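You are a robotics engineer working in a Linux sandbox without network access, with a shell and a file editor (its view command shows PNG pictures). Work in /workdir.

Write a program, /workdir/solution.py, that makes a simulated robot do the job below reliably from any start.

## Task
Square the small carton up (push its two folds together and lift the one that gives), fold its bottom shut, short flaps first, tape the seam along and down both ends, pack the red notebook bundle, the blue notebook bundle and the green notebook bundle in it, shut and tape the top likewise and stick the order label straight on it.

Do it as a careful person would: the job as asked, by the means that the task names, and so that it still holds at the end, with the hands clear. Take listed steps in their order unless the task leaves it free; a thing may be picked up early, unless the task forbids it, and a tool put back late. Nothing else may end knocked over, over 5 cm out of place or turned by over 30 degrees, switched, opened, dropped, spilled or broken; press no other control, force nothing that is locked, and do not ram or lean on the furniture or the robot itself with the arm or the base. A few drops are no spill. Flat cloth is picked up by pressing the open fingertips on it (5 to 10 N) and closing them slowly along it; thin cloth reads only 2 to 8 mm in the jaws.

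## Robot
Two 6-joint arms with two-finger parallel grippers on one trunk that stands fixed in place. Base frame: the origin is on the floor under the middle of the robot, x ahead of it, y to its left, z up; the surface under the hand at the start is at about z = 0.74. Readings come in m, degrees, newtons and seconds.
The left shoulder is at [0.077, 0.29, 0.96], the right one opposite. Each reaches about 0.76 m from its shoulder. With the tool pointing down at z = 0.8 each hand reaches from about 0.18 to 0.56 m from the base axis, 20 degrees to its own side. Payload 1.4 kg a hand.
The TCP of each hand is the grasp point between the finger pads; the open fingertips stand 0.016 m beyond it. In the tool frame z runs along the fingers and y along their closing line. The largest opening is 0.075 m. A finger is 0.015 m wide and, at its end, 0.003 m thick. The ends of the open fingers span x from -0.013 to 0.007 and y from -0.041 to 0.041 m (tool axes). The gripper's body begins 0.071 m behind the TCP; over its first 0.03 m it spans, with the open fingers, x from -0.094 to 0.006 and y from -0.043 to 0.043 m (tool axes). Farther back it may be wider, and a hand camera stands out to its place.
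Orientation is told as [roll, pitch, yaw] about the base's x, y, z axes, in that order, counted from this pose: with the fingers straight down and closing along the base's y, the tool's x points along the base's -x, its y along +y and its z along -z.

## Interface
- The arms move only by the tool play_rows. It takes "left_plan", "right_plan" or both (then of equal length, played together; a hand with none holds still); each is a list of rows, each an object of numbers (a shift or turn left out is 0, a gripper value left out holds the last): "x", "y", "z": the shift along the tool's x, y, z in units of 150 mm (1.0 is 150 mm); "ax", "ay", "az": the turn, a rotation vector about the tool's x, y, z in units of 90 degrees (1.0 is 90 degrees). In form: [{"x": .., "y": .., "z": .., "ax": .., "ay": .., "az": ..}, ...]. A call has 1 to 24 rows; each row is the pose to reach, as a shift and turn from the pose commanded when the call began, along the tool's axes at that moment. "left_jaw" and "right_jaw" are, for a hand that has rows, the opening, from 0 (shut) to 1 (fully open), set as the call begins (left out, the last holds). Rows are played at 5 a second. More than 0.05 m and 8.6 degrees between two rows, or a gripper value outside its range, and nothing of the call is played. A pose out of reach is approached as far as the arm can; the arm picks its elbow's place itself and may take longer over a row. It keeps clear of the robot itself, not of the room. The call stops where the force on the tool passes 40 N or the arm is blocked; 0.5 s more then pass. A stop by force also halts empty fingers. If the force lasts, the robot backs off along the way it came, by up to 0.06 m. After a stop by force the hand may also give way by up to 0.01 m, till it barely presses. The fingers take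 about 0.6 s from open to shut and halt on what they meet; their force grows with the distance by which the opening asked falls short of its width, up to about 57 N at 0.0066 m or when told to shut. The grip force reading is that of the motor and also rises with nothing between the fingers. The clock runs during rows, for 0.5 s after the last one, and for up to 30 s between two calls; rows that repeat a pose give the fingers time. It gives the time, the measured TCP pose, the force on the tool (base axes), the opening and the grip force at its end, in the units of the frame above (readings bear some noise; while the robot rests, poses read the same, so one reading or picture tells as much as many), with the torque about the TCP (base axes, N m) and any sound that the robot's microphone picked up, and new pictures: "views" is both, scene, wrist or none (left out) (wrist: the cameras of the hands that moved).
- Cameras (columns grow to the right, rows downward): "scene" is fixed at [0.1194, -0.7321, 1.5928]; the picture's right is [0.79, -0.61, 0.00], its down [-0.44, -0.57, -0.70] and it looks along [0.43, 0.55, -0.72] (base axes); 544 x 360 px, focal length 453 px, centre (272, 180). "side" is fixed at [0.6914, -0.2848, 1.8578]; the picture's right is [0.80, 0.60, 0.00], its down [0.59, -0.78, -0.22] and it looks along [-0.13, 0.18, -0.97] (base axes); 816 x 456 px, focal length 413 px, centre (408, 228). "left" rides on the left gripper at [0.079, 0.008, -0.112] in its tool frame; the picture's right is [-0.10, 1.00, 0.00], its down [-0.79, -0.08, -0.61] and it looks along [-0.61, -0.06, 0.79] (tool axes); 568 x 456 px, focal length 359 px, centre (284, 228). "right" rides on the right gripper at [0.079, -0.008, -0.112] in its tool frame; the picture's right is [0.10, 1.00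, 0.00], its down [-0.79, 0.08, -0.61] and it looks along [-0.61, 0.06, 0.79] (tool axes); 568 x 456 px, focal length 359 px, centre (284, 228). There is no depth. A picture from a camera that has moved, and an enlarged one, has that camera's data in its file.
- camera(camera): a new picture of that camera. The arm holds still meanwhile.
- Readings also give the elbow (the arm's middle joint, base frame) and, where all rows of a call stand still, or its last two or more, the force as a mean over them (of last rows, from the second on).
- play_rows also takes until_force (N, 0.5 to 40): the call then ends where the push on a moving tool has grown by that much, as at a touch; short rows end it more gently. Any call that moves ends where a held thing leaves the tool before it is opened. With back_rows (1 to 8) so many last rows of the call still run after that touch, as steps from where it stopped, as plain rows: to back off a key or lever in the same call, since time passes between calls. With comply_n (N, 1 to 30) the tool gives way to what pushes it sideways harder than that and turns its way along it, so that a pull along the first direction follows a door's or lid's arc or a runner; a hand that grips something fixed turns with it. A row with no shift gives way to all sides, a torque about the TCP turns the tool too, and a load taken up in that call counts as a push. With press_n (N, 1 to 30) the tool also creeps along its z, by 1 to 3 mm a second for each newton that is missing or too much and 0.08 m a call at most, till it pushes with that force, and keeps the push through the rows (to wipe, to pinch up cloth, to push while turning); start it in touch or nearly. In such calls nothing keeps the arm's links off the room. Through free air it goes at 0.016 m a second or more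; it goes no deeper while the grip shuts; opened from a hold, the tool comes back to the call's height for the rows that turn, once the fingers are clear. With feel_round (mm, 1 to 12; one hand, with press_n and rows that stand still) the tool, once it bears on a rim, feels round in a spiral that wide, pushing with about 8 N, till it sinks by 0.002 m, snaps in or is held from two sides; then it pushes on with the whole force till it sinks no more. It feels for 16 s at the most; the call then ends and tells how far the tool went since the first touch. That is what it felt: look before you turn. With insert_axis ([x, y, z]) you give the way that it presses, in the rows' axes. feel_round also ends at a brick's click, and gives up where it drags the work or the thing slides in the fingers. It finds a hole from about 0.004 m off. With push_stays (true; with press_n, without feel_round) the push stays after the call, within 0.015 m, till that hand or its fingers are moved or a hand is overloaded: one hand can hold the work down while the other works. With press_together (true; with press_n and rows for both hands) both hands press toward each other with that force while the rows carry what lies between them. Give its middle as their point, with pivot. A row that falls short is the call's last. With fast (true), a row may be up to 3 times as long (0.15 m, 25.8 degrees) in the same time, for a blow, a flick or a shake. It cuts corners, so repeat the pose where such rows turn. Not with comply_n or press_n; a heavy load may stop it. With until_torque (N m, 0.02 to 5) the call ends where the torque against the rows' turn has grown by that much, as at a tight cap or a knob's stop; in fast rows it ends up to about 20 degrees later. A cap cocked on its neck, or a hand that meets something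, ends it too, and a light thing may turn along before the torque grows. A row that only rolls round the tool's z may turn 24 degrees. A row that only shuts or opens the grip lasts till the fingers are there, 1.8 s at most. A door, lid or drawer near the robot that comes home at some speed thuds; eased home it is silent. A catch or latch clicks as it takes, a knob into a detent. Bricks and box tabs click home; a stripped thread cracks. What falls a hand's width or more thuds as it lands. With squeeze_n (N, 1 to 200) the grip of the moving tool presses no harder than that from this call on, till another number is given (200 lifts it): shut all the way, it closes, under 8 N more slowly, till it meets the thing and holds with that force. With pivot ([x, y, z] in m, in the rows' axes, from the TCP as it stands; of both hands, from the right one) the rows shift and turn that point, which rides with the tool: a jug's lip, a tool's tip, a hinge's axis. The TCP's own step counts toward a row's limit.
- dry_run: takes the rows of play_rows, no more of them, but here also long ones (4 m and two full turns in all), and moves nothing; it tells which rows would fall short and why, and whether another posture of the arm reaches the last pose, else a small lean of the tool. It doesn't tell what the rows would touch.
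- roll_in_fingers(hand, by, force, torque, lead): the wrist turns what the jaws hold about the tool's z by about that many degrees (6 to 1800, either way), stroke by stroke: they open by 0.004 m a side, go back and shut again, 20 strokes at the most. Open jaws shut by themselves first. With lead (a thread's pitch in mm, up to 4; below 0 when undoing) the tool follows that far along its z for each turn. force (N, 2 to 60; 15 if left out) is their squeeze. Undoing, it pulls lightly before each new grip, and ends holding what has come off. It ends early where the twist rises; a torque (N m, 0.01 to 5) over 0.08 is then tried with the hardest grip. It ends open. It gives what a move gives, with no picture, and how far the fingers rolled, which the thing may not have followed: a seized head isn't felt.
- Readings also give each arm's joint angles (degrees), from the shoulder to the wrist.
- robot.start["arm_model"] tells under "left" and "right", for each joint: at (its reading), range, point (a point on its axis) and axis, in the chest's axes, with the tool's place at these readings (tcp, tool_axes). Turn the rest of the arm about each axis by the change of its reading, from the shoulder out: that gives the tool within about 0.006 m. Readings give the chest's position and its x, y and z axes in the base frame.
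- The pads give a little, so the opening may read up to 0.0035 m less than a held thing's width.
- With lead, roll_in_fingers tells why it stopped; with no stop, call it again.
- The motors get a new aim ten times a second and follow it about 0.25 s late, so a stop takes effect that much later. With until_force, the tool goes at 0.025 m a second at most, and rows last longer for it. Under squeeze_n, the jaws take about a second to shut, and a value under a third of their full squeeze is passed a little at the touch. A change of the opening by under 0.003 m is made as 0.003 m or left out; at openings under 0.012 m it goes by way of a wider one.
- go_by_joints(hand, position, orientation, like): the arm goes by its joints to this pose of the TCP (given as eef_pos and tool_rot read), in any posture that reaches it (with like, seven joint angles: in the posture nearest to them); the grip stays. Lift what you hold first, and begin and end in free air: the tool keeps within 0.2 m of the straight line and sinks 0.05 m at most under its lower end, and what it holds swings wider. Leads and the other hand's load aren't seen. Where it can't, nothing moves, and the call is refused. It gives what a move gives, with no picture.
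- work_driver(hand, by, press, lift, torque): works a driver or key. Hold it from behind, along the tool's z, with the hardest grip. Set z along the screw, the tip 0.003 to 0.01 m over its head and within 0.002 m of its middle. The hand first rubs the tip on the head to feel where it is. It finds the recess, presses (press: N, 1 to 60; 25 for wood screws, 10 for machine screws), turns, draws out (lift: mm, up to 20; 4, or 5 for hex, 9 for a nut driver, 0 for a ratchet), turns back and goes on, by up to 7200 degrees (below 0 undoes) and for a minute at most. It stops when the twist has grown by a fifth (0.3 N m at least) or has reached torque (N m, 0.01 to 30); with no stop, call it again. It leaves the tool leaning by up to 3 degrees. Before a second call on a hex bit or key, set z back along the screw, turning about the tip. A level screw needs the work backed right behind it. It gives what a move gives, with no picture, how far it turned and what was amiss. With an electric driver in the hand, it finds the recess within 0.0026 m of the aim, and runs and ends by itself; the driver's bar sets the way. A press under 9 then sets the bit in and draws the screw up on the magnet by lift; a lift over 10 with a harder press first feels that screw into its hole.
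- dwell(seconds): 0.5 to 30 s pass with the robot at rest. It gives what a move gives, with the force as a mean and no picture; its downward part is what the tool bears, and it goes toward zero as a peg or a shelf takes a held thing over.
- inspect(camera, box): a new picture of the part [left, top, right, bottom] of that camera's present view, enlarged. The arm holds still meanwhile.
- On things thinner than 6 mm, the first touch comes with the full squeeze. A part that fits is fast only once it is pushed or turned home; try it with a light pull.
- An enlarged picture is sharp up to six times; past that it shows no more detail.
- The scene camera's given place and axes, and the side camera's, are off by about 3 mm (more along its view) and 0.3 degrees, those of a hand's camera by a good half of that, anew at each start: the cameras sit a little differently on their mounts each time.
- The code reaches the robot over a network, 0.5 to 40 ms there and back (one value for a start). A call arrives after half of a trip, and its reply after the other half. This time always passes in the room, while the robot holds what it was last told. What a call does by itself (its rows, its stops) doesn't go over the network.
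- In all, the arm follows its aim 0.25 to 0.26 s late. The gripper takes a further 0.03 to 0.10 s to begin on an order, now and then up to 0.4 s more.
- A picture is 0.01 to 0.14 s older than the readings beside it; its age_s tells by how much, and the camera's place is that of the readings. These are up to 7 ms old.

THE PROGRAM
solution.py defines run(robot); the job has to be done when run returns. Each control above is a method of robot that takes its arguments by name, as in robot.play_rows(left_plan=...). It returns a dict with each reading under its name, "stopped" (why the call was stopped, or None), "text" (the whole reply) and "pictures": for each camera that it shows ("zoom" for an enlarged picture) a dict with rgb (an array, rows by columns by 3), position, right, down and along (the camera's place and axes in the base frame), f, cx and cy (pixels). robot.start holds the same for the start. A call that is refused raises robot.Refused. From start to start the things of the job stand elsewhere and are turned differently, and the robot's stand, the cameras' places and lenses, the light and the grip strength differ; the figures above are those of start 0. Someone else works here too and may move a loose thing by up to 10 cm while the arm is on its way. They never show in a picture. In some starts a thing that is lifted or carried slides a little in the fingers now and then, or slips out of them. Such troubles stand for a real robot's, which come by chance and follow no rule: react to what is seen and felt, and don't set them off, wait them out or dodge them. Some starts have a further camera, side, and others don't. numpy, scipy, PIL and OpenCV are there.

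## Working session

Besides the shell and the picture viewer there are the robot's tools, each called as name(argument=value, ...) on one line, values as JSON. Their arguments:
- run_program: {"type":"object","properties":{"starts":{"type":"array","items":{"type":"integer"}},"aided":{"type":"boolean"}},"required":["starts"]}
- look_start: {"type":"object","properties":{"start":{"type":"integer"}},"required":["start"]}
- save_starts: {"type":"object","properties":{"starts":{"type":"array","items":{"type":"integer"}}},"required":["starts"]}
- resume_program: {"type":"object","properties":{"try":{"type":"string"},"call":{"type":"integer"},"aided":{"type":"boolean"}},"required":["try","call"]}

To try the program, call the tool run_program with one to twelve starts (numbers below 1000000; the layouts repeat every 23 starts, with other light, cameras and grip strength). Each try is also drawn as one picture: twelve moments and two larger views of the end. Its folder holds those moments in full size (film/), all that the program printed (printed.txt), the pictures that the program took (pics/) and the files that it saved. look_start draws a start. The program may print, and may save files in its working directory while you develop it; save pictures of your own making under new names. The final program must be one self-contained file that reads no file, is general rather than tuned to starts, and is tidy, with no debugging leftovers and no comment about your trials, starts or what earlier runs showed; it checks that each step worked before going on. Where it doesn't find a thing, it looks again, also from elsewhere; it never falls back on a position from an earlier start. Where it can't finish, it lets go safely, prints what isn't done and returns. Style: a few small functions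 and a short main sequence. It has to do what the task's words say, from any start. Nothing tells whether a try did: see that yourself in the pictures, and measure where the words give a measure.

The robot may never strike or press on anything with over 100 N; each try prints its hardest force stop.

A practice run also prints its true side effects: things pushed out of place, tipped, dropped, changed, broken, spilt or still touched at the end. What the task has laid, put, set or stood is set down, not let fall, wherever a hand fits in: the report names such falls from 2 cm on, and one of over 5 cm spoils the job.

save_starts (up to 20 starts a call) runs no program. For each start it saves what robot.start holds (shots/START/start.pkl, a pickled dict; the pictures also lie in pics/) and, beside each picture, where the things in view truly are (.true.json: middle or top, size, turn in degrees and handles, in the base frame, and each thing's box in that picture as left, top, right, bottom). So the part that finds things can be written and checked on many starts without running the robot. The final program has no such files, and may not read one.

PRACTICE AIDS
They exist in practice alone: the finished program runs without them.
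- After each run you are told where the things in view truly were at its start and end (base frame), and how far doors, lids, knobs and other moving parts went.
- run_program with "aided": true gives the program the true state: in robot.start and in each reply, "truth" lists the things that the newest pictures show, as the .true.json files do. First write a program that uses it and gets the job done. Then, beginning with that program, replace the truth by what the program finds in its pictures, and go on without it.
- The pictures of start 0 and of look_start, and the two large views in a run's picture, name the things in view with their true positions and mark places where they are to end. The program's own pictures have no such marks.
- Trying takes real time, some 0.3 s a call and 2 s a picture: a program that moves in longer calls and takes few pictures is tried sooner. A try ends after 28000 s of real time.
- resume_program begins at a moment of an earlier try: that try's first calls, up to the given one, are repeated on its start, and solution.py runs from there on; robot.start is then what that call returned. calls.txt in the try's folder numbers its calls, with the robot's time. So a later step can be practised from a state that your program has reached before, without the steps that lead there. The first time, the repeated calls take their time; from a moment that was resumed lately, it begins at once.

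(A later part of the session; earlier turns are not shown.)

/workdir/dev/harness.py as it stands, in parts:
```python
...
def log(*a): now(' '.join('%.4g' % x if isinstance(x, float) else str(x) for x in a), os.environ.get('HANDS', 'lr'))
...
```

run_program(starts=[106,107,111,112,113,114,115,116], aided=true)

```text
start 106: the program ran to its end; ended at 189 s after 159 calls; force stops 0; side effects: none; picture: runs/076_start106/film.png
truly, at the start (base frame, m): small carton middle [0.506, -0.133, 0.742], turned -69.0 degrees; notebook bundle middle [0.481, 0.057, 0.786], turned -80.0 degrees; small carton inside top [0.46, -0.15, 0.823], turned -69.0 degrees; notebook bundle middle [0.51, 0.154, 0.786], turned -96.0 degrees; notebook bundle middle [0.504, 0.302, 0.786], turned 67.0 degrees; order label middle [0.777, 0.134, 0.815], turned -112.0 degrees; small carton left bottom flap middle [0.409, -0.137, 0.748], turned to 0.0 degrees (shut 90.0, open 0.0); small carton front bottom flap middle [0.416, -0.167, 0.742], turned to 0.0 degrees (shut 90.0, open 0.0); small carton left wall middle [0.495, -0.104, 0.748], turned to 2.0 degrees (shut 90.0, open 0.0); small carton back bottom flap middle [0.473, -0.316, 0.751], turned to 0.0 degrees (shut 90.0, open 0.0); small carton left top flap middle [0.582, -0.072, 0.748], turned to 0.0 degrees (shut 90.0, open 0.0); small carton front top flap middle [0.596, -0.098, 0.742], turned to 0.0 degrees (shut 90.0, open 0.0); small carton back wall middle [0.563, -0.282, 0.751], turned to 178.0 degrees (shut 90.0, open 0.0)
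truly, at the end (base frame, m): small carton middle [0.506, -0.133, 0.742], turned -69.0 degrees; notebook bundle middle [0.433, 0.229, 0.786], turned -90.0 degrees; small carton inside top [0.46, -0.15, 0.823], turned -69.0 degrees; notebook bundle middle [0.51, 0.154, 0.786], turned -96.0 degrees; notebook bundle middle [0.504, 0.302, 0.786], turned 67.0 degrees; order label middle [0.777, 0.134, 0.815], turned -112.0 degrees; red tape gun middle [0.712, -0.581, 0.769], turned 13.0 degrees; small carton back bottom flap middle [0.473, -0.316, 0.751], turned to 0.0 degrees (shut 90.0, open 0.0); small carton back wall middle [0.563, -0.282, 0.751], turned to 178.0 degrees (shut 90.0, open 0.0); small carton left top flap middle [0.582, -0.072, 0.748], turned to 0.0 degrees (shut 90.0, open 0.0); small carton left wall middle [0.495, -0.104, 0.748], turned to 2.0 degrees (shut 90.0, open 0.0); small carton back top flap middle [0.653, -0.248, 0.751], turned to 0.0 degrees (shut 90.0, open 0.0); small carton left bottom flap middle [0.409, -0.137, 0.748], turned to 0.0 degrees (shut 90.0, open 0.0); small carton front top flap middle [0.596, -0.098, 0.742], turned to 0.0 degrees (shut 90.0, open 0.0); label feeder middle [0.801, 0.124, 0.777], turned -112.0 degrees; parts bin middle [0.37, 0.64, 1.093], turned 0.0 degrees
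truly, parts that move: small carton left bottom flap turns from 90 (shut) to 0 (open) degrees: 0 at the start, 0 to 0 on the way, 0 at the end; small carton front bottom flap turns from 90 (shut) to 0 (open) degrees: 0 at the start, 0 to 0 on the way, 0 at the end; small carton left wall turns from 90 (shut) to 0 (open) degrees: 2 at the start, 2 to 2 on the way, 2 at the end; small carton back bottom flap turns from 90 (shut) to 0 (open) degrees: 0 at the start, 0 to 0 on the way, 0 at the end; small carton left top flap turns from 90 (shut) to 0 (open) degrees: 0 at the start, 0 to 0 on the way, 0 at the end; small carton front top flap turns from 90 (shut) to 0 (open) degrees: 0 at the start, 0 to 0 on the way, 0 at the end; small carton back wall turns from 90 (shut) to 0 (open) degrees: 178 at the start, 178 to 178 on the way, 178 at the end; small carton back top flap turns from 90 (shut) to 0 (open) degrees: 0 at the start, 0 to 0 on the way, 0 at the end
FAILED Failed('the tape gun could not be gripped') ['steps', 'square_up', 'move_gun', 'despite_slips', 'carry_over', 'take_gun'] 861

start 107: the program ran to its end; ended at 427 s after 283 calls; force stops 0; side effects: none; picture: runs/076_start107/film.png
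truly, at the start (base frame, m): small carton middle [0.435, -0.195, 0.742], turned -90.0 degrees; notebook bundle middle [0.399, -0.031, 0.786], turned 77.0 degrees; small carton inside top [0.385, -0.195, 0.823], turned -90.0 degrees; notebook bundle middle [0.405, 0.082, 0.786], turned -90.0 degrees; notebook bundle middle [0.377, 0.184, 0.786], turned 104.0 degrees; order label middle [0.59, 0.05, 0.815], turned -90.0 degrees; small carton left bottom flap middle [0.343, -0.165, 0.748], turned to 0.0 degrees (shut 90.0, open 0.0); small carton front bottom flap middle [0.339, -0.195, 0.742], turned to 0.0 degrees (shut 90.0, open 0.0); small carton left wall middle [0.435, -0.165, 0.748], turned to 2.0 degrees (shut 90.0, open 0.0); small carton back bottom flap middle [0.339, -0.355, 0.751], turned to 0.0 degrees (shut 90.0, open 0.0); small carton left top flap middle [0.527, -0.165, 0.748], turned to 0.0 degrees (shut 90.0, open 0.0); small carton front top flap middle [0.531, -0.195, 0.742], turned to 0.0 degrees (shut 90.0, open 0.0); small carton back wall middle [0.435, -0.355, 0.751], turned to 178.0 degrees (shut 90.0, open 0.0); label feeder middle [0.616, 0.05, 0.777], turned -90.0 degrees
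truly, at the end (base frame, m): small carton middle [0.436, -0.188, 0.876], turned -34.0 degrees; notebook bundle middle [0.339, 0.282, 0.786], turned 89.0 degrees; small carton inside top [0.482, -0.12, 0.926], turned -34.0 degrees; notebook bundle middle [0.505, 0.254, 0.786], turned -135.0 degrees; notebook bundle middle [0.377, 0.184, 0.786], turned 104.0 degrees; order label middle [0.59, 0.05, 0.815], turned -90.0 degrees; small carton left bottom flap middle [0.424, -0.084, 0.929], turned to 88.8 degrees (shut 90.0, open 0.0); small carton front bottom flap middle [0.454, -0.161, 0.957], turned to 52.7 degrees (shut 90.0, open 0.0); small carton left wall middle [0.391, -0.06, 0.876], turned to 87.7 degrees (shut 90.0, open 0.0); small carton right bottom flap middle [0.544, -0.16, 0.929], turned to 88.8 degrees (shut 90.0, open 0.0); red tape gun middle [0.532, -0.493, 0.767], turned 85.0 degrees; small carton back bottom flap middle [0.515, -0.082, 0.958], turned to 50.6 degrees (shut 90.0, open 0.0); small carton right wall middle [0.578, -0.184, 0.876], turned to 87.7 degrees (shut 90.0, open 0.0); small carton back wall middle [0.532, -0.056, 0.876], turned to 92.3 degrees (shut 90.0, open 0.0); small carton front top flap middle [0.437, -0.188, 0.78], turned to 0.9 degrees (shut 90.0, open 0.0); small carton left top flap middle [0.391, -0.06, 0.784], turned to -0.0 degrees (shut 90.0, open 0.0)
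truly, parts that move: small carton left bottom flap turns from 90 (shut) to 0 (open) degrees: 0 at the start, 0 to 114.4 on the way, 88.8 at the end; small carton front bottom flap turns from 90 (shut) to 0 (open) degrees: 0 at the start, 0 to 90.3 on the way, 52.7 at the end; small carton left wall turns from 90 (shut) to 0 (open) degrees: 2 at the start, 2 to 135 on the way, 87.7 at the end; small carton back bottom flap turns from 90 (shut) to 0 (open) degrees: 0 at the start, 0 to 90.3 on the way, 50.6 at the end; small carton left top flap turns from 90 (shut) to 0 (open) degrees: 0 at the start, 0 to 0 on the way, -0 at the end; small carton front top flap turns from 90 (shut) to 0 (open) degrees: 0 at the start, -0.3 to 3.3 on the way, 0.9 at the end; small carton back wall turns from 90 (shut) to 0 (open) degrees: 178 at the start, 45 to 178 on the way, 92.3 at the end; small carton back top flap turns from 90 (shut) to 0 (open) degrees: 0 at the start, -5.6 to 1.8 on the way, 0.5 at the end
FAILED Failed('the tape gun is not to be seen') ['steps', 'tape_bottom', 'tape', 'despite_slips', 'bring_gun', 'take_gun', 'find_gun', 'g', 'seek'] 713

start 111: the program ran to its end; ended at 1076 s after 661 calls; force stops 0; side effects: none; picture: runs/076_start111/film.png
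truly, at the start (base frame, m): small carton middle [0.502, -0.051, 0.742], turned -90.0 degrees; notebook bundle middle [0.347, 0.089, 0.786], turned -71.0 degrees; small carton inside top [0.452, -0.051, 0.823], turned -90.0 degrees; notebook bundle middle [0.343, 0.173, 0.786], turned -87.0 degrees; notebook bundle middle [0.404, 0.319, 0.786], turned -28.0 degrees; order label middle [0.575, 0.16, 0.815], turned -84.0 degrees; small carton left bottom flap middle [0.409, -0.021, 0.748], turned to 0.0 degrees (shut 90.0, open 0.0); small carton front bottom flap middle [0.406, -0.051, 0.742], turned to 0.0 degrees (shut 90.0, open 0.0); small carton back bottom flap middle [0.407, -0.211, 0.751], turned to 0.0 degrees (shut 90.0, open 0.0); small carton left wall middle [0.502, -0.021, 0.748], turned to 2.0 degrees (shut 90.0, open 0.0); small carton back wall middle [0.503, -0.211, 0.751], turned to 178.0 degrees (shut 90.0, open 0.0); label feeder middle [0.601, 0.163, 0.777], turned -84.0 degrees; small carton left top flap middle [0.594, -0.02, 0.748], turned to 0.0 degrees (shut 90.0, open 0.0); small carton front top flap middle [0.598, -0.05, 0.742], turned to 0.0 degrees (shut 90.0, open 0.0); small carton back top flap middle [0.599, -0.21, 0.751], turned to 0.0 degrees (shut 90.0, open 0.0)
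truly, at the end (base frame, m): small carton middle [0.497, -0.225, 0.797], turned -79.0 degrees; notebook bundle middle [0.423, -0.292, 0.793], turned -81.0 degrees; small carton inside top [0.416, -0.24, 0.748], turned -79.0 degrees; notebook bundle middle [0.408, -0.239, 0.79], turned -77.0 degrees; notebook bundle middle [0.4, -0.186, 0.793], turned -81.0 degrees; order label middle [0.451, -0.237, 0.855], turned -169.0 degrees; small carton right top flap middle [0.429, -0.312, 0.849], turned to 89.9 degrees (shut 90.0, open 0.0); small carton back top flap middle [0.376, -0.252, 0.853], turned to 90.2 degrees (shut 90.0, open 0.0); small carton right wall middle [0.437, -0.352, 0.797], turned to 88.4 degrees (shut 90.0, open 0.0); small carton back wall middle [0.336, -0.259, 0.797], turned to 91.6 degrees (shut 90.0, open 0.0); red tape gun middle [0.458, -0.445, 0.769], turned 24.0 degrees; small carton front top flap middle [0.457, -0.232, 0.853], turned to 90.2 degrees (shut 90.0, open 0.0); small carton left top flap middle [0.404, -0.172, 0.849], turned to 89.9 degrees (shut 90.0, open 0.0); small carton back bottom flap middle [0.376, -0.252, 0.742], turned to 90.0 degrees (shut 90.0, open 0.0); label feeder middle [0.601, 0.163, 0.777], turned -84.0 degrees; small carton front bottom flap middle [0.457, -0.232, 0.742], turned to 90.0 degrees (shut 90.0, open 0.0)
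truly, parts that move: small carton left bottom flap turns from 90 (shut) to 0 (open) degrees: 0 at the start, -0.2 to 114.5 on the way, 89.7 at the end; small carton front bottom flap turns from 90 (shut) to 0 (open) degrees: 0 at the start, 0 to 90.3 on the way, 90 at the end; small carton back bottom flap turns from 90 (shut) to 0 (open) degrees: 0 at the start, 0 to 90.3 on the way, 90 at the end; small carton left wall turns from 90 (shut) to 0 (open) degrees: 2 at the start, 2 to 135 on the way, 88.4 at the end; small carton back wall turns from 90 (shut) to 0 (open) degrees: 178 at the start, 45 to 178 on the way, 91.6 at the end; small carton left top flap turns from 90 (shut) to 0 (open) degrees: 0 at the start, -0.8 to 95.6 on the way, 89.9 at the end; small carton front top flap turns from 90 (shut) to 0 (open) degrees: 0 at the start, -0.1 to 90.3 on the way, 90.2 at the end; small carton back top flap turns from 90 (shut) to 0 (open) degrees: 0 at the start, -5.6 to 90.3 on the way, 90.2 at the end

start 112: the program ran to its end; ended at 838 s after 536 calls; force stops 0; side effects: none; picture: runs/076_start112/film.png
truly, at the start (base frame, m): small carton middle [0.485, -0.095, 0.742], turned -90.0 degrees; notebook bundle middle [0.404, 0.153, 0.786], turned 47.0 degrees; small carton inside top [0.435, -0.095, 0.823], turned -90.0 degrees; notebook bundle middle [0.385, 0.306, 0.786], turned -21.0 degrees; notebook bundle middle [0.503, 0.339, 0.786], turned 178.0 degrees; order label middle [0.64, 0.15, 0.815], turned -90.0 degrees; small carton left bottom flap middle [0.393, -0.065, 0.748], turned to 0.0 degrees (shut 90.0, open 0.0); small carton front bottom flap middle [0.389, -0.095, 0.742], turned to 0.0 degrees (shut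 90.0, open 0.0); small carton back bottom flap middle [0.389, -0.255, 0.751], turned to 0.0 degrees (shut 90.0, open 0.0); small carton left wall middle [0.485, -0.065, 0.748], turned to 2.0 degrees (shut 90.0, open 0.0); small carton back wall middle [0.485, -0.255, 0.751], turned to 178.0 degrees (shut 90.0, open 0.0); small carton right wall middle [0.485, -0.285, 0.745], turned to 2.0 degrees (shut 90.0, open 0.0); small carton left top flap middle [0.577, -0.065, 0.748], turned to 0.0 degrees (shut 90.0, open 0.0); small carton front top flap middle [0.581, -0.095, 0.742], turned to 0.0 degrees (shut 90.0, open 0.0); small carton back top flap middle [0.581, -0.255, 0.751], turned to 0.0 degrees (shut 90.0, open 0.0); label feeder middle [0.666, 0.15, 0.777], turned -90.0 degrees
truly, at the end (base frame, m): small carton middle [0.518, -0.056, 0.797], turned -42.0 degrees; notebook bundle middle [0.501, -0.153, 0.793], turned 137.0 degrees; small carton inside top [0.464, -0.117, 0.748], turned -42.0 degrees; notebook bundle middle [0.458, -0.118, 0.79], turned -42.0 degrees; notebook bundle middle [0.42, -0.084, 0.793], turned 137.0 degrees; order label middle [0.64, 0.15, 0.815], turned -90.0 degrees; small carton front top flap middle [0.491, -0.086, 0.853], turned to 90.3 degrees (shut 90.0, open 0.0); small carton left top flap middle [0.413, -0.071, 0.849], turned to 90.0 degrees (shut 90.0, open 0.0); small carton back top flap middle [0.44, -0.151, 0.853], turned to 90.3 degrees (shut 90.0, open 0.0); small carton left wall middle [0.382, -0.045, 0.797], turned to 88.4 degrees (shut 90.0, open 0.0); small carton right top flap middle [0.518, -0.166, 0.849], turned to 90.0 degrees (shut 90.0, open 0.0); small carton left bottom flap middle [0.413, -0.071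, 0.745], turned to 89.7 degrees (shut 90.0, open 0.0); small carton front bottom flap middle [0.491, -0.086, 0.742], turned to 90.0 degrees (shut 90.0, open 0.0); small carton back wall middle [0.413, -0.181, 0.797], turned to 91.6 degrees (shut 90.0, open 0.0); small carton right wall middle [0.549, -0.193, 0.797], turned to 88.4 degrees (shut 90.0, open 0.0); small carton back bottom flap middle [0.44, -0.151, 0.742], turned to 90.0 degrees (shut 90.0, open 0.0)
truly, parts that move: small carton left bottom flap turns from 90 (shut) to 0 (open) degrees: 0 at the start, 0 to 114.1 on the way, 89.7 at the end; small carton front bottom flap turns from 90 (shut) to 0 (open) degrees: 0 at the start, 0 to 90.3 on the way, 90 at the end; small carton back bottom flap turns from 90 (shut) to 0 (open) degrees: 0 at the start, 0 to 90.3 on the way, 90 at the end; small carton left wall turns from 90 (shut) to 0 (open) degrees: 2 at the start, 2 to 135 on the way, 88.4 at the end; small carton back wall turns from 90 (shut) to 0 (open) degrees: 178 at the start, 45 to 178 on the way, 91.6 at the end; small carton right wall turns from 90 (shut) to 0 (open) degrees: 2 at the start, 2 to 135 on the way, 88.4 at the end; small carton left top flap turns from 90 (shut) to 0 (open) degrees: 0 at the start, 0 to 95.5 on the way, 90 at the end; small carton front top flap turns from 90 (shut) to 0 (open) degrees: 0 at the start, -1.4 to 90.3 on the way, 90.3 at the end
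FAILED Slipped('something slipped out of the right hand') ['steps', 'tape_top', 'tape', 'lay_gun_down', 'swing', 'go', 'play'] 324

start 113: the program ran to its end; ended at 1048 s after 653 calls; force stops 0; side effects: none; picture: runs/076_start113/film.png
truly, at the start (base frame, m): small carton middle [0.492, -0.042, 0.742], turned -108.0 degrees; notebook bundle middle [0.342, 0.143, 0.786], turned -71.0 degrees; small carton inside top [0.445, -0.027, 0.823], turned -108.0 degrees; notebook bundle middle [0.341, 0.307, 0.786], turned 167.0 degrees; notebook bundle middle [0.492, 0.345, 0.786], turned -21.0 degrees; order label middle [0.628, 0.191, 0.815], turned -98.0 degrees; small carton back bottom flap middle [0.352, -0.165, 0.751], turned to 0.0 degrees (shut 90.0, open 0.0); small carton front bottom flap middle [0.4, -0.013, 0.742], turned to 0.0 degrees (shut 90.0, open 0.0); small carton left bottom flap middle [0.413, 0.015, 0.748], turned to 0.0 degrees (shut 90.0, open 0.0); small carton right bottom flap middle [0.346, -0.195, 0.745], turned to -0.0 degrees (shut 90.0, open 0.0); small carton back wall middle [0.444, -0.195, 0.751], turned to 178.0 degrees (shut 90.0, open 0.0); small carton left wall middle [0.501, -0.013, 0.748], turned to 2.0 degrees (shut 90.0, open 0.0); small carton right wall middle [0.434, -0.223, 0.745], turned to 2.0 degrees (shut 90.0, open 0.0); small carton back top flap middle [0.535, -0.224, 0.751], turned to 0.0 degrees (shut 90.0, open 0.0); small carton left top flap middle [0.589, -0.041, 0.748], turned to 0.0 degrees (shut 90.0, open 0.0); small carton front top flap middle [0.584, -0.071, 0.742], turned to 0.0 degrees (shut 90.0, open 0.0)
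truly, at the end (base frame, m): small carton middle [0.518, -0.055, 0.797], turned -35.0 degrees; notebook bundle middle [0.511, -0.156, 0.793], turned -37.0 degrees; small carton inside top [0.471, -0.122, 0.748], turned -35.0 degrees; notebook bundle middle [0.469, -0.127, 0.79], turned 144.0 degrees; notebook bundle middle [0.424, -0.096, 0.793], turned -36.0 degrees; order label middle [0.628, 0.191, 0.815], turned -98.0 degrees; small carton front top flap middle [0.494, -0.089, 0.853], turned to 90.3 degrees (shut 90.0, open 0.0); small carton left top flap middle [0.415, -0.082, 0.849], turned to 90.0 degrees (shut 90.0, open 0.0); small carton back top flap middle [0.45, -0.158, 0.853], turned to 90.2 degrees (shut 90.0, open 0.0); small carton left wall middle [0.381, -0.059, 0.797], turned to 88.4 degrees (shut 90.0, open 0.0); small carton right top flap middle [0.53, -0.165, 0.849], turned to 90.0 degrees (shut 90.0, open 0.0); small carton left bottom flap middle [0.415, -0.082, 0.745], turned to 89.7 degrees (shut 90.0, open 0.0); small carton front bottom flap middle [0.494, -0.089, 0.742], turned to 90.0 degrees (shut 90.0, open 0.0); small carton back wall middle [0.427, -0.192, 0.797], turned to 91.6 degrees (shut 90.0, open 0.0); small carton back bottom flap middle [0.45, -0.158, 0.742], turned to 90.0 degrees (shut 90.0, open 0.0); small carton right wall middle [0.564, -0.188, 0.797], turned to 88.4 degrees (shut 90.0, open 0.0)
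truly, parts that move: small carton back bottom flap turns from 90 (shut) to 0 (open) degrees: 0 at the start, 0 to 90.3 on the way, 90 at the end; small carton front bottom flap turns from 90 (shut) to 0 (open) degrees: 0 at the start, 0 to 90.3 on the way, 90 at the end; small carton left bottom flap turns from 90 (shut) to 0 (open) degrees: 0 at the start, 0 to 115.4 on the way, 89.7 at the end; small carton right bottom flap turns from 90 (shut) to 0 (open) degrees: -0 at the start, -0 to 114.8 on the way, 89.7 at the end; small carton back wall turns from 90 (shut) to 0 (open) degrees: 178 at the start, 45 to 178 on the way, 91.6 at the end; small carton left wall turns from 90 (shut) to 0 (open) degrees: 2 at the start, 2 to 135 on the way, 88.4 at the end; small carton right wall turns from 90 (shut) to 0 (open) degrees: 2 at the start, 2 to 135 on the way, 88.4 at the end; small carton back top flap turns from 90 (shut) to 0 (open) degrees: 0 at the start, -5 to 90.3 on the way, 90.2 at the end
FAILED Slipped('something slipped out of the right hand') ['steps', 'tape_top', 'tape', 'lay_gun_down', 'swing', 'go', 'play'] 324

start 114: the program ran to its end; ended at 1077 s after 685 calls; force stops 0; side effects: none; picture: runs/076_start114/film.png
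truly, at the start (base frame, m): small carton middle [0.449, -0.283, 0.742], turned -102.0 degrees; notebook bundle middle [0.368, -0.086, 0.786], turned 112.0 degrees; small carton inside top [0.401, -0.272, 0.823], turned -102.0 degrees; notebook bundle middle [0.42, 0.001, 0.786], turned -94.0 degrees; notebook bundle middle [0.41, 0.108, 0.786], turned 49.0 degrees; order label middle [0.634, 0.042, 0.815], turned -101.0 degrees; small carton left bottom flap middle [0.365, -0.234, 0.748], turned to 0.0 degrees (shut 90.0, open 0.0); small carton front bottom flap middle [0.355, -0.262, 0.742], turned to 0.0 degrees (shut 90.0, open 0.0); small carton left wall middle [0.456, -0.253, 0.748], turned to 2.0 degrees (shut 90.0, open 0.0); small carton back bottom flap middle [0.321, -0.418, 0.751], turned to 0.0 degrees (shut 90.0, open 0.0); small carton left top flap middle [0.546, -0.273, 0.748], turned to 0.0 degrees (shut 90.0, open 0.0); small carton right bottom flap middle [0.318, -0.449, 0.745], turned to -0.0 degrees (shut 90.0, open 0.0); small carton back wall middle [0.415, -0.439, 0.751], turned to 178.0 degrees (shut 90.0, open 0.0); small carton front top flap middle [0.543, -0.304, 0.742], turned to 0.0 degrees (shut 90.0, open 0.0); small carton right wall middle [0.408, -0.469, 0.745], turned to 2.0 degrees (shut 90.0, open 0.0); small carton back top flap middle [0.509, -0.46, 0.751], turned to 0.0 degrees (shut 90.0, open 0.0)
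truly, at the end (base frame, m): small carton middle [0.495, -0.219, 0.797], turned -80.0 degrees; small carton inside top [0.415, -0.234, 0.748], turned -80.0 degrees; notebook bundle middle [0.407, -0.235, 0.79], turned -79.0 degrees; notebook bundle middle [0.402, -0.181, 0.793], turned 99.0 degrees; order label middle [0.449, -0.227, 0.855], turned -171.0 degrees; small carton right top flap middle [0.427, -0.306, 0.849], turned to 89.9 degrees (shut 90.0, open 0.0); small carton back top flap middle [0.375, -0.245, 0.853], turned to 90.2 degrees (shut 90.0, open 0.0); small carton right wall middle [0.435, -0.346, 0.797], turned to 88.5 degrees (shut 90.0, open 0.0); small carton back wall middle [0.335, -0.252, 0.797], turned to 91.5 degrees (shut 90.0, open 0.0); small carton front top flap middle [0.455, -0.226, 0.853], turned to 90.2 degrees (shut 90.0, open 0.0); parts bin middle [0.27, 0.54, 1.093], turned 0.0 degrees; small carton left top flap middle [0.403, -0.166, 0.849], turned to 89.9 degrees (shut 90.0, open 0.0); small carton back bottom flap middle [0.375, -0.245, 0.742], turned to 90.0 degrees (shut 90.0, open 0.0); small carton front bottom flap middle [0.455, -0.226, 0.742], turned to 90.0 degrees (shut 90.0, open 0.0); small carton left wall middle [0.395, -0.126, 0.797], turned to 88.5 degrees (shut 90.0, open 0.0); notebook middle [0.034, 0.525, 1.043], turned 90.0 degrees
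truly, parts that move: small carton left bottom flap turns from 90 (shut) to 0 (open) degrees: 0 at the start, -0.2 to 114.5 on the way, 89.7 at the end; small carton front bottom flap turns from 90 (shut) to 0 (open) degrees: 0 at the start, 0 to 90.3 on the way, 90 at the end; small carton left wall turns from 90 (shut) to 0 (open) degrees: 2 at the start, 2 to 135 on the way, 88.5 at the end; small carton back bottom flap turns from 90 (shut) to 0 (open) degrees: 0 at the start, 0 to 90.3 on the way, 90 at the end; small carton left top flap turns from 90 (shut) to 0 (open) degrees: 0 at the start, 0 to 95.5 on the way, 89.9 at the end; small carton right bottom flap turns from 90 (shut) to 0 (open) degrees: -0 at the start, -0 to 112.4 on the way, 89.7 at the end; small carton back wall turns from 90 (shut) to 0 (open) degrees: 178 at the start, 45 to 178 on the way, 91.5 at the end; small carton front top flap turns from 90 (shut) to 0 (open) degrees: 0 at the start, -0.8 to 90.3 on the way, 90.2 at the end

start 115: the program ran to its end; ended at 1031 s after 634 calls; force stops 0; side effects: none; picture: runs/076_start115/film.png
truly, at the start (base frame, m): small carton middle [0.442, -0.168, 0.742], turned -74.0 degrees; notebook bundle middle [0.429, 0.022, 0.786], turned -90.0 degrees; small carton inside top [0.394, -0.181, 0.823], turned -74.0 degrees; notebook bundle middle [0.371, 0.231, 0.786], turned 138.0 degrees; notebook bundle middle [0.54, 0.28, 0.786], turned -16.0 degrees; order label middle [0.613, 0.068, 0.815], turned -113.0 degrees; small carton left bottom flap middle [0.345, -0.164, 0.748], turned to 0.0 degrees (shut 90.0, open 0.0); small carton front bottom flap middle [0.349, -0.194, 0.742], turned to 0.0 degrees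 (shut 90.0, open 0.0); small carton left wall middle [0.434, -0.139, 0.748], turned to 2.0 degrees (shut 90.0, open 0.0); small carton left top flap middle [0.523, -0.114, 0.748], turned to 0.0 degrees (shut 90.0, open 0.0); small carton back bottom flap middle [0.393, -0.348, 0.751], turned to 0.0 degrees (shut 90.0, open 0.0); small carton front top flap middle [0.535, -0.142, 0.742], turned to 0.0 degrees (shut 90.0, open 0.0); small carton back wall middle [0.485, -0.322, 0.751], turned to 178.0 degrees (shut 90.0, open 0.0); small carton back top flap middle [0.578, -0.296, 0.751], turned to 0.0 degrees (shut 90.0, open 0.0); label feeder middle [0.636, 0.057, 0.777], turned -113.0 degrees
truly, at the end (base frame, m): small carton middle [0.497, -0.221, 0.797], turned -81.0 degrees; notebook bundle middle [0.423, -0.286, 0.793], turned -82.0 degrees; small carton inside top [0.416, -0.234, 0.748], turned -81.0 degrees; notebook bundle middle [0.407, -0.233, 0.79], turned 101.0 degrees; notebook bundle middle [0.401, -0.182, 0.793], turned -81.0 degrees; order label middle [0.452, -0.247, 0.855], turned -171.0 degrees; small carton right top flap middle [0.427, -0.307, 0.849], turned to 89.9 degrees (shut 90.0, open 0.0); small carton back top flap middle [0.376, -0.245, 0.853], turned to 90.2 degrees (shut 90.0, open 0.0); small carton right wall middle [0.435, -0.347, 0.797], turned to 88.4 degrees (shut 90.0, open 0.0); small carton back wall middle [0.336, -0.252, 0.797], turned to 91.6 degrees (shut 90.0, open 0.0); small carton front top flap middle [0.457, -0.228, 0.853], turned to 90.2 degrees (shut 90.0, open 0.0); red tape gun middle [0.502, -0.501, 0.769], turned 25.0 degrees; small carton left top flap middle [0.406, -0.166, 0.849], turned to 89.9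 degrees (shut 90.0, open 0.0); small carton back bottom flap middle [0.376, -0.245, 0.742], turned to 90.0 degrees (shut 90.0, open 0.0); small carton front bottom flap middle [0.457, -0.228, 0.742], turned to 90.0 degrees (shut 90.0, open 0.0); small carton left wall middle [0.398, -0.126, 0.797], turned to 88.4 degrees (shut 90.0, open 0.0)
truly, parts that move: small carton left bottom flap turns from 90 (shut) to 0 (open) degrees: 0 at the start, 0 to 114.6 on the way, 89.7 at the end; small carton front bottom flap turns from 90 (shut) to 0 (open) degrees: 0 at the start, 0 to 90.3 on the way, 90 at the end; small carton left wall turns from 90 (shut) to 0 (open) degrees: 2 at the start, 2 to 135 on the way, 88.4 at the end; small carton left top flap turns from 90 (shut) to 0 (open) degrees: 0 at the start, 0 to 95.7 on the way, 89.9 at the end; small carton back bottom flap turns from 90 (shut) to 0 (open) degrees: 0 at the start, 0 to 90.3 on the way, 90 at the end; small carton front top flap turns from 90 (shut) to 0 (open) degrees: 0 at the start, -1.3 to 90.3 on the way, 90.2 at the end; small carton back wall turns from 90 (shut) to 0 (open) degrees: 178 at the start, 45 to 178 on the way, 91.6 at the end; small carton back top flap turns from 90 (shut) to 0 (open) degrees: 0 at the start, -4.8 to 90.3 on the way, 90.2 at the end

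start 116: the program ran to its end; ended at 1029 s after 636 calls; force stops 0; side effects: none; picture: runs/076_start116/film.png
truly, at the start (base frame, m): notebook bundle middle [0.402, 0.023, 0.786], turned -100.0 degrees; small carton inside top [0.408, -0.133, 0.823], turned -105.0 degrees; notebook bundle middle [0.393, 0.126, 0.786], turned 112.0 degrees; notebook bundle middle [0.475, 0.261, 0.786], turned 50.0 degrees; order label middle [0.559, 0.101, 0.815], turned -71.0 degrees; small carton left bottom flap middle [0.374, -0.093, 0.748], turned to 0.0 degrees (shut 90.0, open 0.0); small carton front bottom flap middle [0.363, -0.121, 0.742], turned to 0.0 degrees (shut 90.0, open 0.0); small carton back bottom flap middle [0.322, -0.276, 0.751], turned to 0.0 degrees (shut 90.0, open 0.0); small carton left wall middle [0.464, -0.116, 0.748], turned to 2.0 degrees (shut 90.0, open 0.0); small carton right bottom flap middle [0.318, -0.306, 0.745], turned to -0.0 degrees (shut 90.0, open 0.0); small carton back wall middle [0.415, -0.3, 0.751], turned to 178.0 degrees (shut 90.0, open 0.0); small carton right wall middle [0.408, -0.33, 0.745], turned to 2.0 degrees (shut 90.0, open 0.0); small carton left top flap middle [0.553, -0.14, 0.748], turned to 0.0 degrees (shut 90.0, open 0.0); label feeder middle [0.583, 0.109, 0.777], turned -71.0 degrees; small carton front top flap middle [0.549, -0.17, 0.742], turned to 0.0 degrees (shut 90.0, open 0.0); small carton back top flap middle [0.509, -0.325, 0.751], turned to 0.0 degrees (shut 90.0, open 0.0)
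truly, at the end (base frame, m): small carton middle [0.491, -0.223, 0.797], turned -80.0 degrees; notebook bundle middle [0.413, -0.289, 0.793], turned -82.0 degrees; small carton inside top [0.411, -0.237, 0.748], turned -80.0 degrees; notebook bundle middle [0.405, -0.234, 0.79], turned 100.0 degrees; notebook bundle middle [0.395, -0.186, 0.793], turned 98.0 degrees; order label middle [0.449, -0.23, 0.855], turned -171.0 degrees; small carton right top flap middle [0.422, -0.309, 0.849], turned to 89.9 degrees (shut 90.0, open 0.0); small carton back top flap middle [0.371, -0.248, 0.853], turned to 90.2 degrees (shut 90.0, open 0.0); small carton right wall middle [0.43, -0.349, 0.797], turned to 88.4 degrees (shut 90.0, open 0.0); small carton back wall middle [0.331, -0.255, 0.797], turned to 91.6 degrees (shut 90.0, open 0.0); small carton front top flap middle [0.451, -0.23, 0.853], turned to 90.2 degrees (shut 90.0, open 0.0); red tape gun middle [0.48, -0.545, 0.769], turned 24.0 degrees; small carton left top flap middle [0.4, -0.169, 0.849], turned to 89.9 degrees (shut 90.0, open 0.0); small carton back bottom flap middle [0.371, -0.248, 0.742], turned to 90.0 degrees (shut 90.0, open 0.0); label feeder middle [0.583, 0.109, 0.777], turned -71.0 degrees; small carton front bottom flap middle [0.451, -0.23, 0.742], turned to 90.0 degrees (shut 90.0, open 0.0)
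truly, parts that move: small carton left bottom flap turns from 90 (shut) to 0 (open) degrees: 0 at the start, 0 to 114 on the way, 89.7 at the end; small carton front bottom flap turns from 90 (shut) to 0 (open) degrees: 0 at the start, 0 to 90.3 on the way, 90 at the end; small carton back bottom flap turns from 90 (shut) to 0 (open) degrees: 0 at the start, 0 to 90.3 on the way, 90 at the end; small carton left wall turns from 90 (shut) to 0 (open) degrees: 2 at the start, 2 to 135 on the way, 88.4 at the end; small carton right bottom flap turns from 90 (shut) to 0 (open) degrees: -0 at the start, -0 to 114.5 on the way, 89.7 at the end; small carton back wall turns from 90 (shut) to 0 (open) degrees: 178 at the start, 45 to 178 on the way, 91.6 at the end; small carton right wall turns from 90 (shut) to 0 (open) degrees: 2 at the start, 2 to 135 on the way, 88.4 at the end; small carton left top flap turns from 90 (shut) to 0 (open) degrees: 0 at the start, 0 to 95.5 on the way, 89.9 at the end
```

```bash
cd /workdir && cat > dev/sum.sh <<'E'
#!/bin/bash
# sum.sh runnumber [extra regex]: notes of each start
for d in /workdir/runs/$1_*; do echo "## ${d##*start} $(grep '^==' $d/log.txt | tail -1 | cut -c4-)"; grep -E "^tape|NOTE|slipped|missed|FAILED${2:+|$2}" $d/log.txt | grep -v 'heard snap' | sed -E 's/(rip,? ?)+//g; s/ (kbf|lw|lbf)=.*//; s/ None.*//; s/  +/ /g' | cut -c1-${W:-170}; done
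E
chmod +x dev/sum.sh; dev/sum.sh 076
```

```text
## 106 2 square_up 153
missed 0.0703 [ 0.534 -0.207 0.746] (21.0, 0) l [0.479 0.054 0.825] e[ 6. -5. 16.] F[-1. -1. 2.] r [ 0.492 -0.477 1.06 ] e[8. 6. 6.] F[-6. 3. -5.]
missed 0.0699 [ 0.534 -0.207 0.746] (21.0, 0) l [0.475 0.058 0.823] e[ 4. -2. 13.] F[ 0. -0. 3.] r [ 0.492 -0.477 1.06 ] e[8. 6. 6.] F[-7. 2. -4.]
 NOTE 117 stopped in row 6 (left h the held thing left the tool; the commanded pose is now the measured one stopped in row 6 (left hand): the held thing left the tool; th
slipped [ 0.534 -0.207 0.746] (21.0, 0) l [0.473 0.061 0.932] e[0. 0. 0.] F[ 0. -0. -0.] r [ 0.492 -0.477 1.059] e[0. 0. 0.] F[1. 0. 1.]
missed 0.0699 [ 0.534 -0.207 0.746] (21.0, 0) l [0.479 0.057 0.824] e[ 5. -2. 15.] F[ 5. -3. 2.] r [ 0.492 -0.477 1.059] e[0. 0. 0.] F[ 1. 1. -1.]
missed 0.0749 [ 0.534 -0.207 0.746] (21.0, 0) l [0.426 0.236 0.929] e[ 1. 1. -0.] F[-2. -0. -2.] r [ 0.609 -0.615 0.784] e[-12. 9. -22.] F[ 7. -5. -0.]
missed 0.0749 [ 0.534 -0.207 0.746] (21.0, 0) l [0.426 0.236 0.929] e[ 1. 1. -0.] F[-2. -1. -2.] r [ 0.614 -0.616 0.784] e[ -7. 5. -22.] F[ 6. -4. -2.]
missed 0.0749 [ 0.534 -0.207 0.746] (21.0, 0) l [0.426 0.236 0.929] e[ 1. 1. -0.] F[-1. -0. -3.] r [ 0.609 -0.615 0.776] e[-17. 9. -29.] F[-2. 2. 1.]
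missed 0.0749 [ 0.534 -0.207 0.746] (21.0, 0) l [0.426 0.236 0.929] e[ 1. 1. -0.] F[-1. 0. -3.] r [ 0.623 -0.624 0.8 ] e[-1. 1. -6.] F[-8. 6. 0.]
FAILED Failed('the tape gun could not be gped') ['steps', 'square_up', 'move_gun', 'despite_slips', 'carry_over', 'take_gun'] 861
## 107 5 tape_bottom 346
missed 0.0749 [ 0.386 -0.207 0.746] (-1.0, 0) l [0.36 0.007 0.874] e[-1. 3. 0.] F[-1. 0. -2.] r [ 0.421 -0.648 0.767] e[ 3. -5. 14.] F[ 0. -0. 1.]
 NOTE 410 heard thud stopped in row 6 (right hand): the held thing left the tool; the commanded pose is now the measured one
 NOTE 410 stopped in row 6 (right the held thing left the tool; the commanded pose is now the measured one stopped in row 6 (right hand): the held thing left the tool; th
slipped
FAILED Failed('the tape gun is not to be seen') ['steps', 'tape_bottom', 'tape', 'despite_slips', 'bring_gun', 'take_gun', 'find_gun', 'g', 'seek'] 713
## 111 11 put_gun_back 1042
tape [0.346 0.356 0.317 0.335 0.266 0.35 ] snap
missed 0.07
missed 0.0749 ktf=52 ftf=50
 NOTE 859 heard snap,
tape [0.381 0.353 0.345 0.328 0.254 0.371] snap
## 112 9 tape_top 732
tape [0.299 0.295 0.282 0.305 0.359 0.206] 
 NOTE 800 heard snap,
 NOTE 838 heard thud stopped in row 17 (right hand): the held thing left the tool; the commanded pose is now the measured one
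 NOTE 838 stopped in row 17 (right the held thing left the tool; the commanded pose is now the measured one stopped in row 17 (right hand): the held thing left the tool; 
FAILED Slipped('something slipped out of the right hand') ['steps', 'tape_top', 'tape', 'lay_gun_down', 'swing', 'go', 'play'] 324
## 113 9 tape_top 745
tape [0.236 0.217 0.216 0.211 0.285 0.255] snap
 NOTE 795 stopped in row 5 (right the held thing left the tool; the commanded pose is now the measured one stopped in row 5 (right hand): the held thing left the tool; th
slipped ktf=52 ftf=50
tape [0.239 0.229 0.233 0.206 0.062 0.319] ktf=90 ftf=90
 NOTE 1008 heard snap,
 NOTE 1048 heard thud stopped in row 4 (right hand): the held thing left the tool; the commanded pose is now the measured one
 NOTE 1048 stopped in row 4 (right the held thing left the tool; the commanded pose is now the measured one stopped in row 4 (right hand): the held thing left the tool; t
FAILED Slipped('something slipped out of the right hand') ['steps', 'tape_top', 'tape', 'lay_gun_down', 'swing', 'go', 'play'] 324
## 114 11 put_gun_back 1040
tape [0.361 0.337 0.332 0.327 0.462 0.332] 
 NOTE 862 heard snap,
tape [0.342 0.319 0.332 0.323 0.389 0.33 ] ktf=90 ftf=90
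 NOTE 1068 right hand out of reach, row 1 (row 1: the arm can't take that pose from this posture; short by 0.0 m and 3.0 degrees)
 NOTE 1069 right hand out of reach, row 1 (row 1: the arm is stretched; short by 0.022 m and 3.0 degrees)
## 115 11 put_gun_back 997
tape [0.327 0.335 0.331 0.375 0.456 0.413] 
missed 0.0702
 NOTE 813 heard snap,
tape [0.342 0.346 0.345 0.371 0.358 0.404] snap
## 116 11 put_gun_back 995
tape [0.351 0.353 0.343 0.404 0.365 0.421] snap
tape [0.356 0.337 0.334 0.349 0.279 0.383] ktf=90 ftf=90
```

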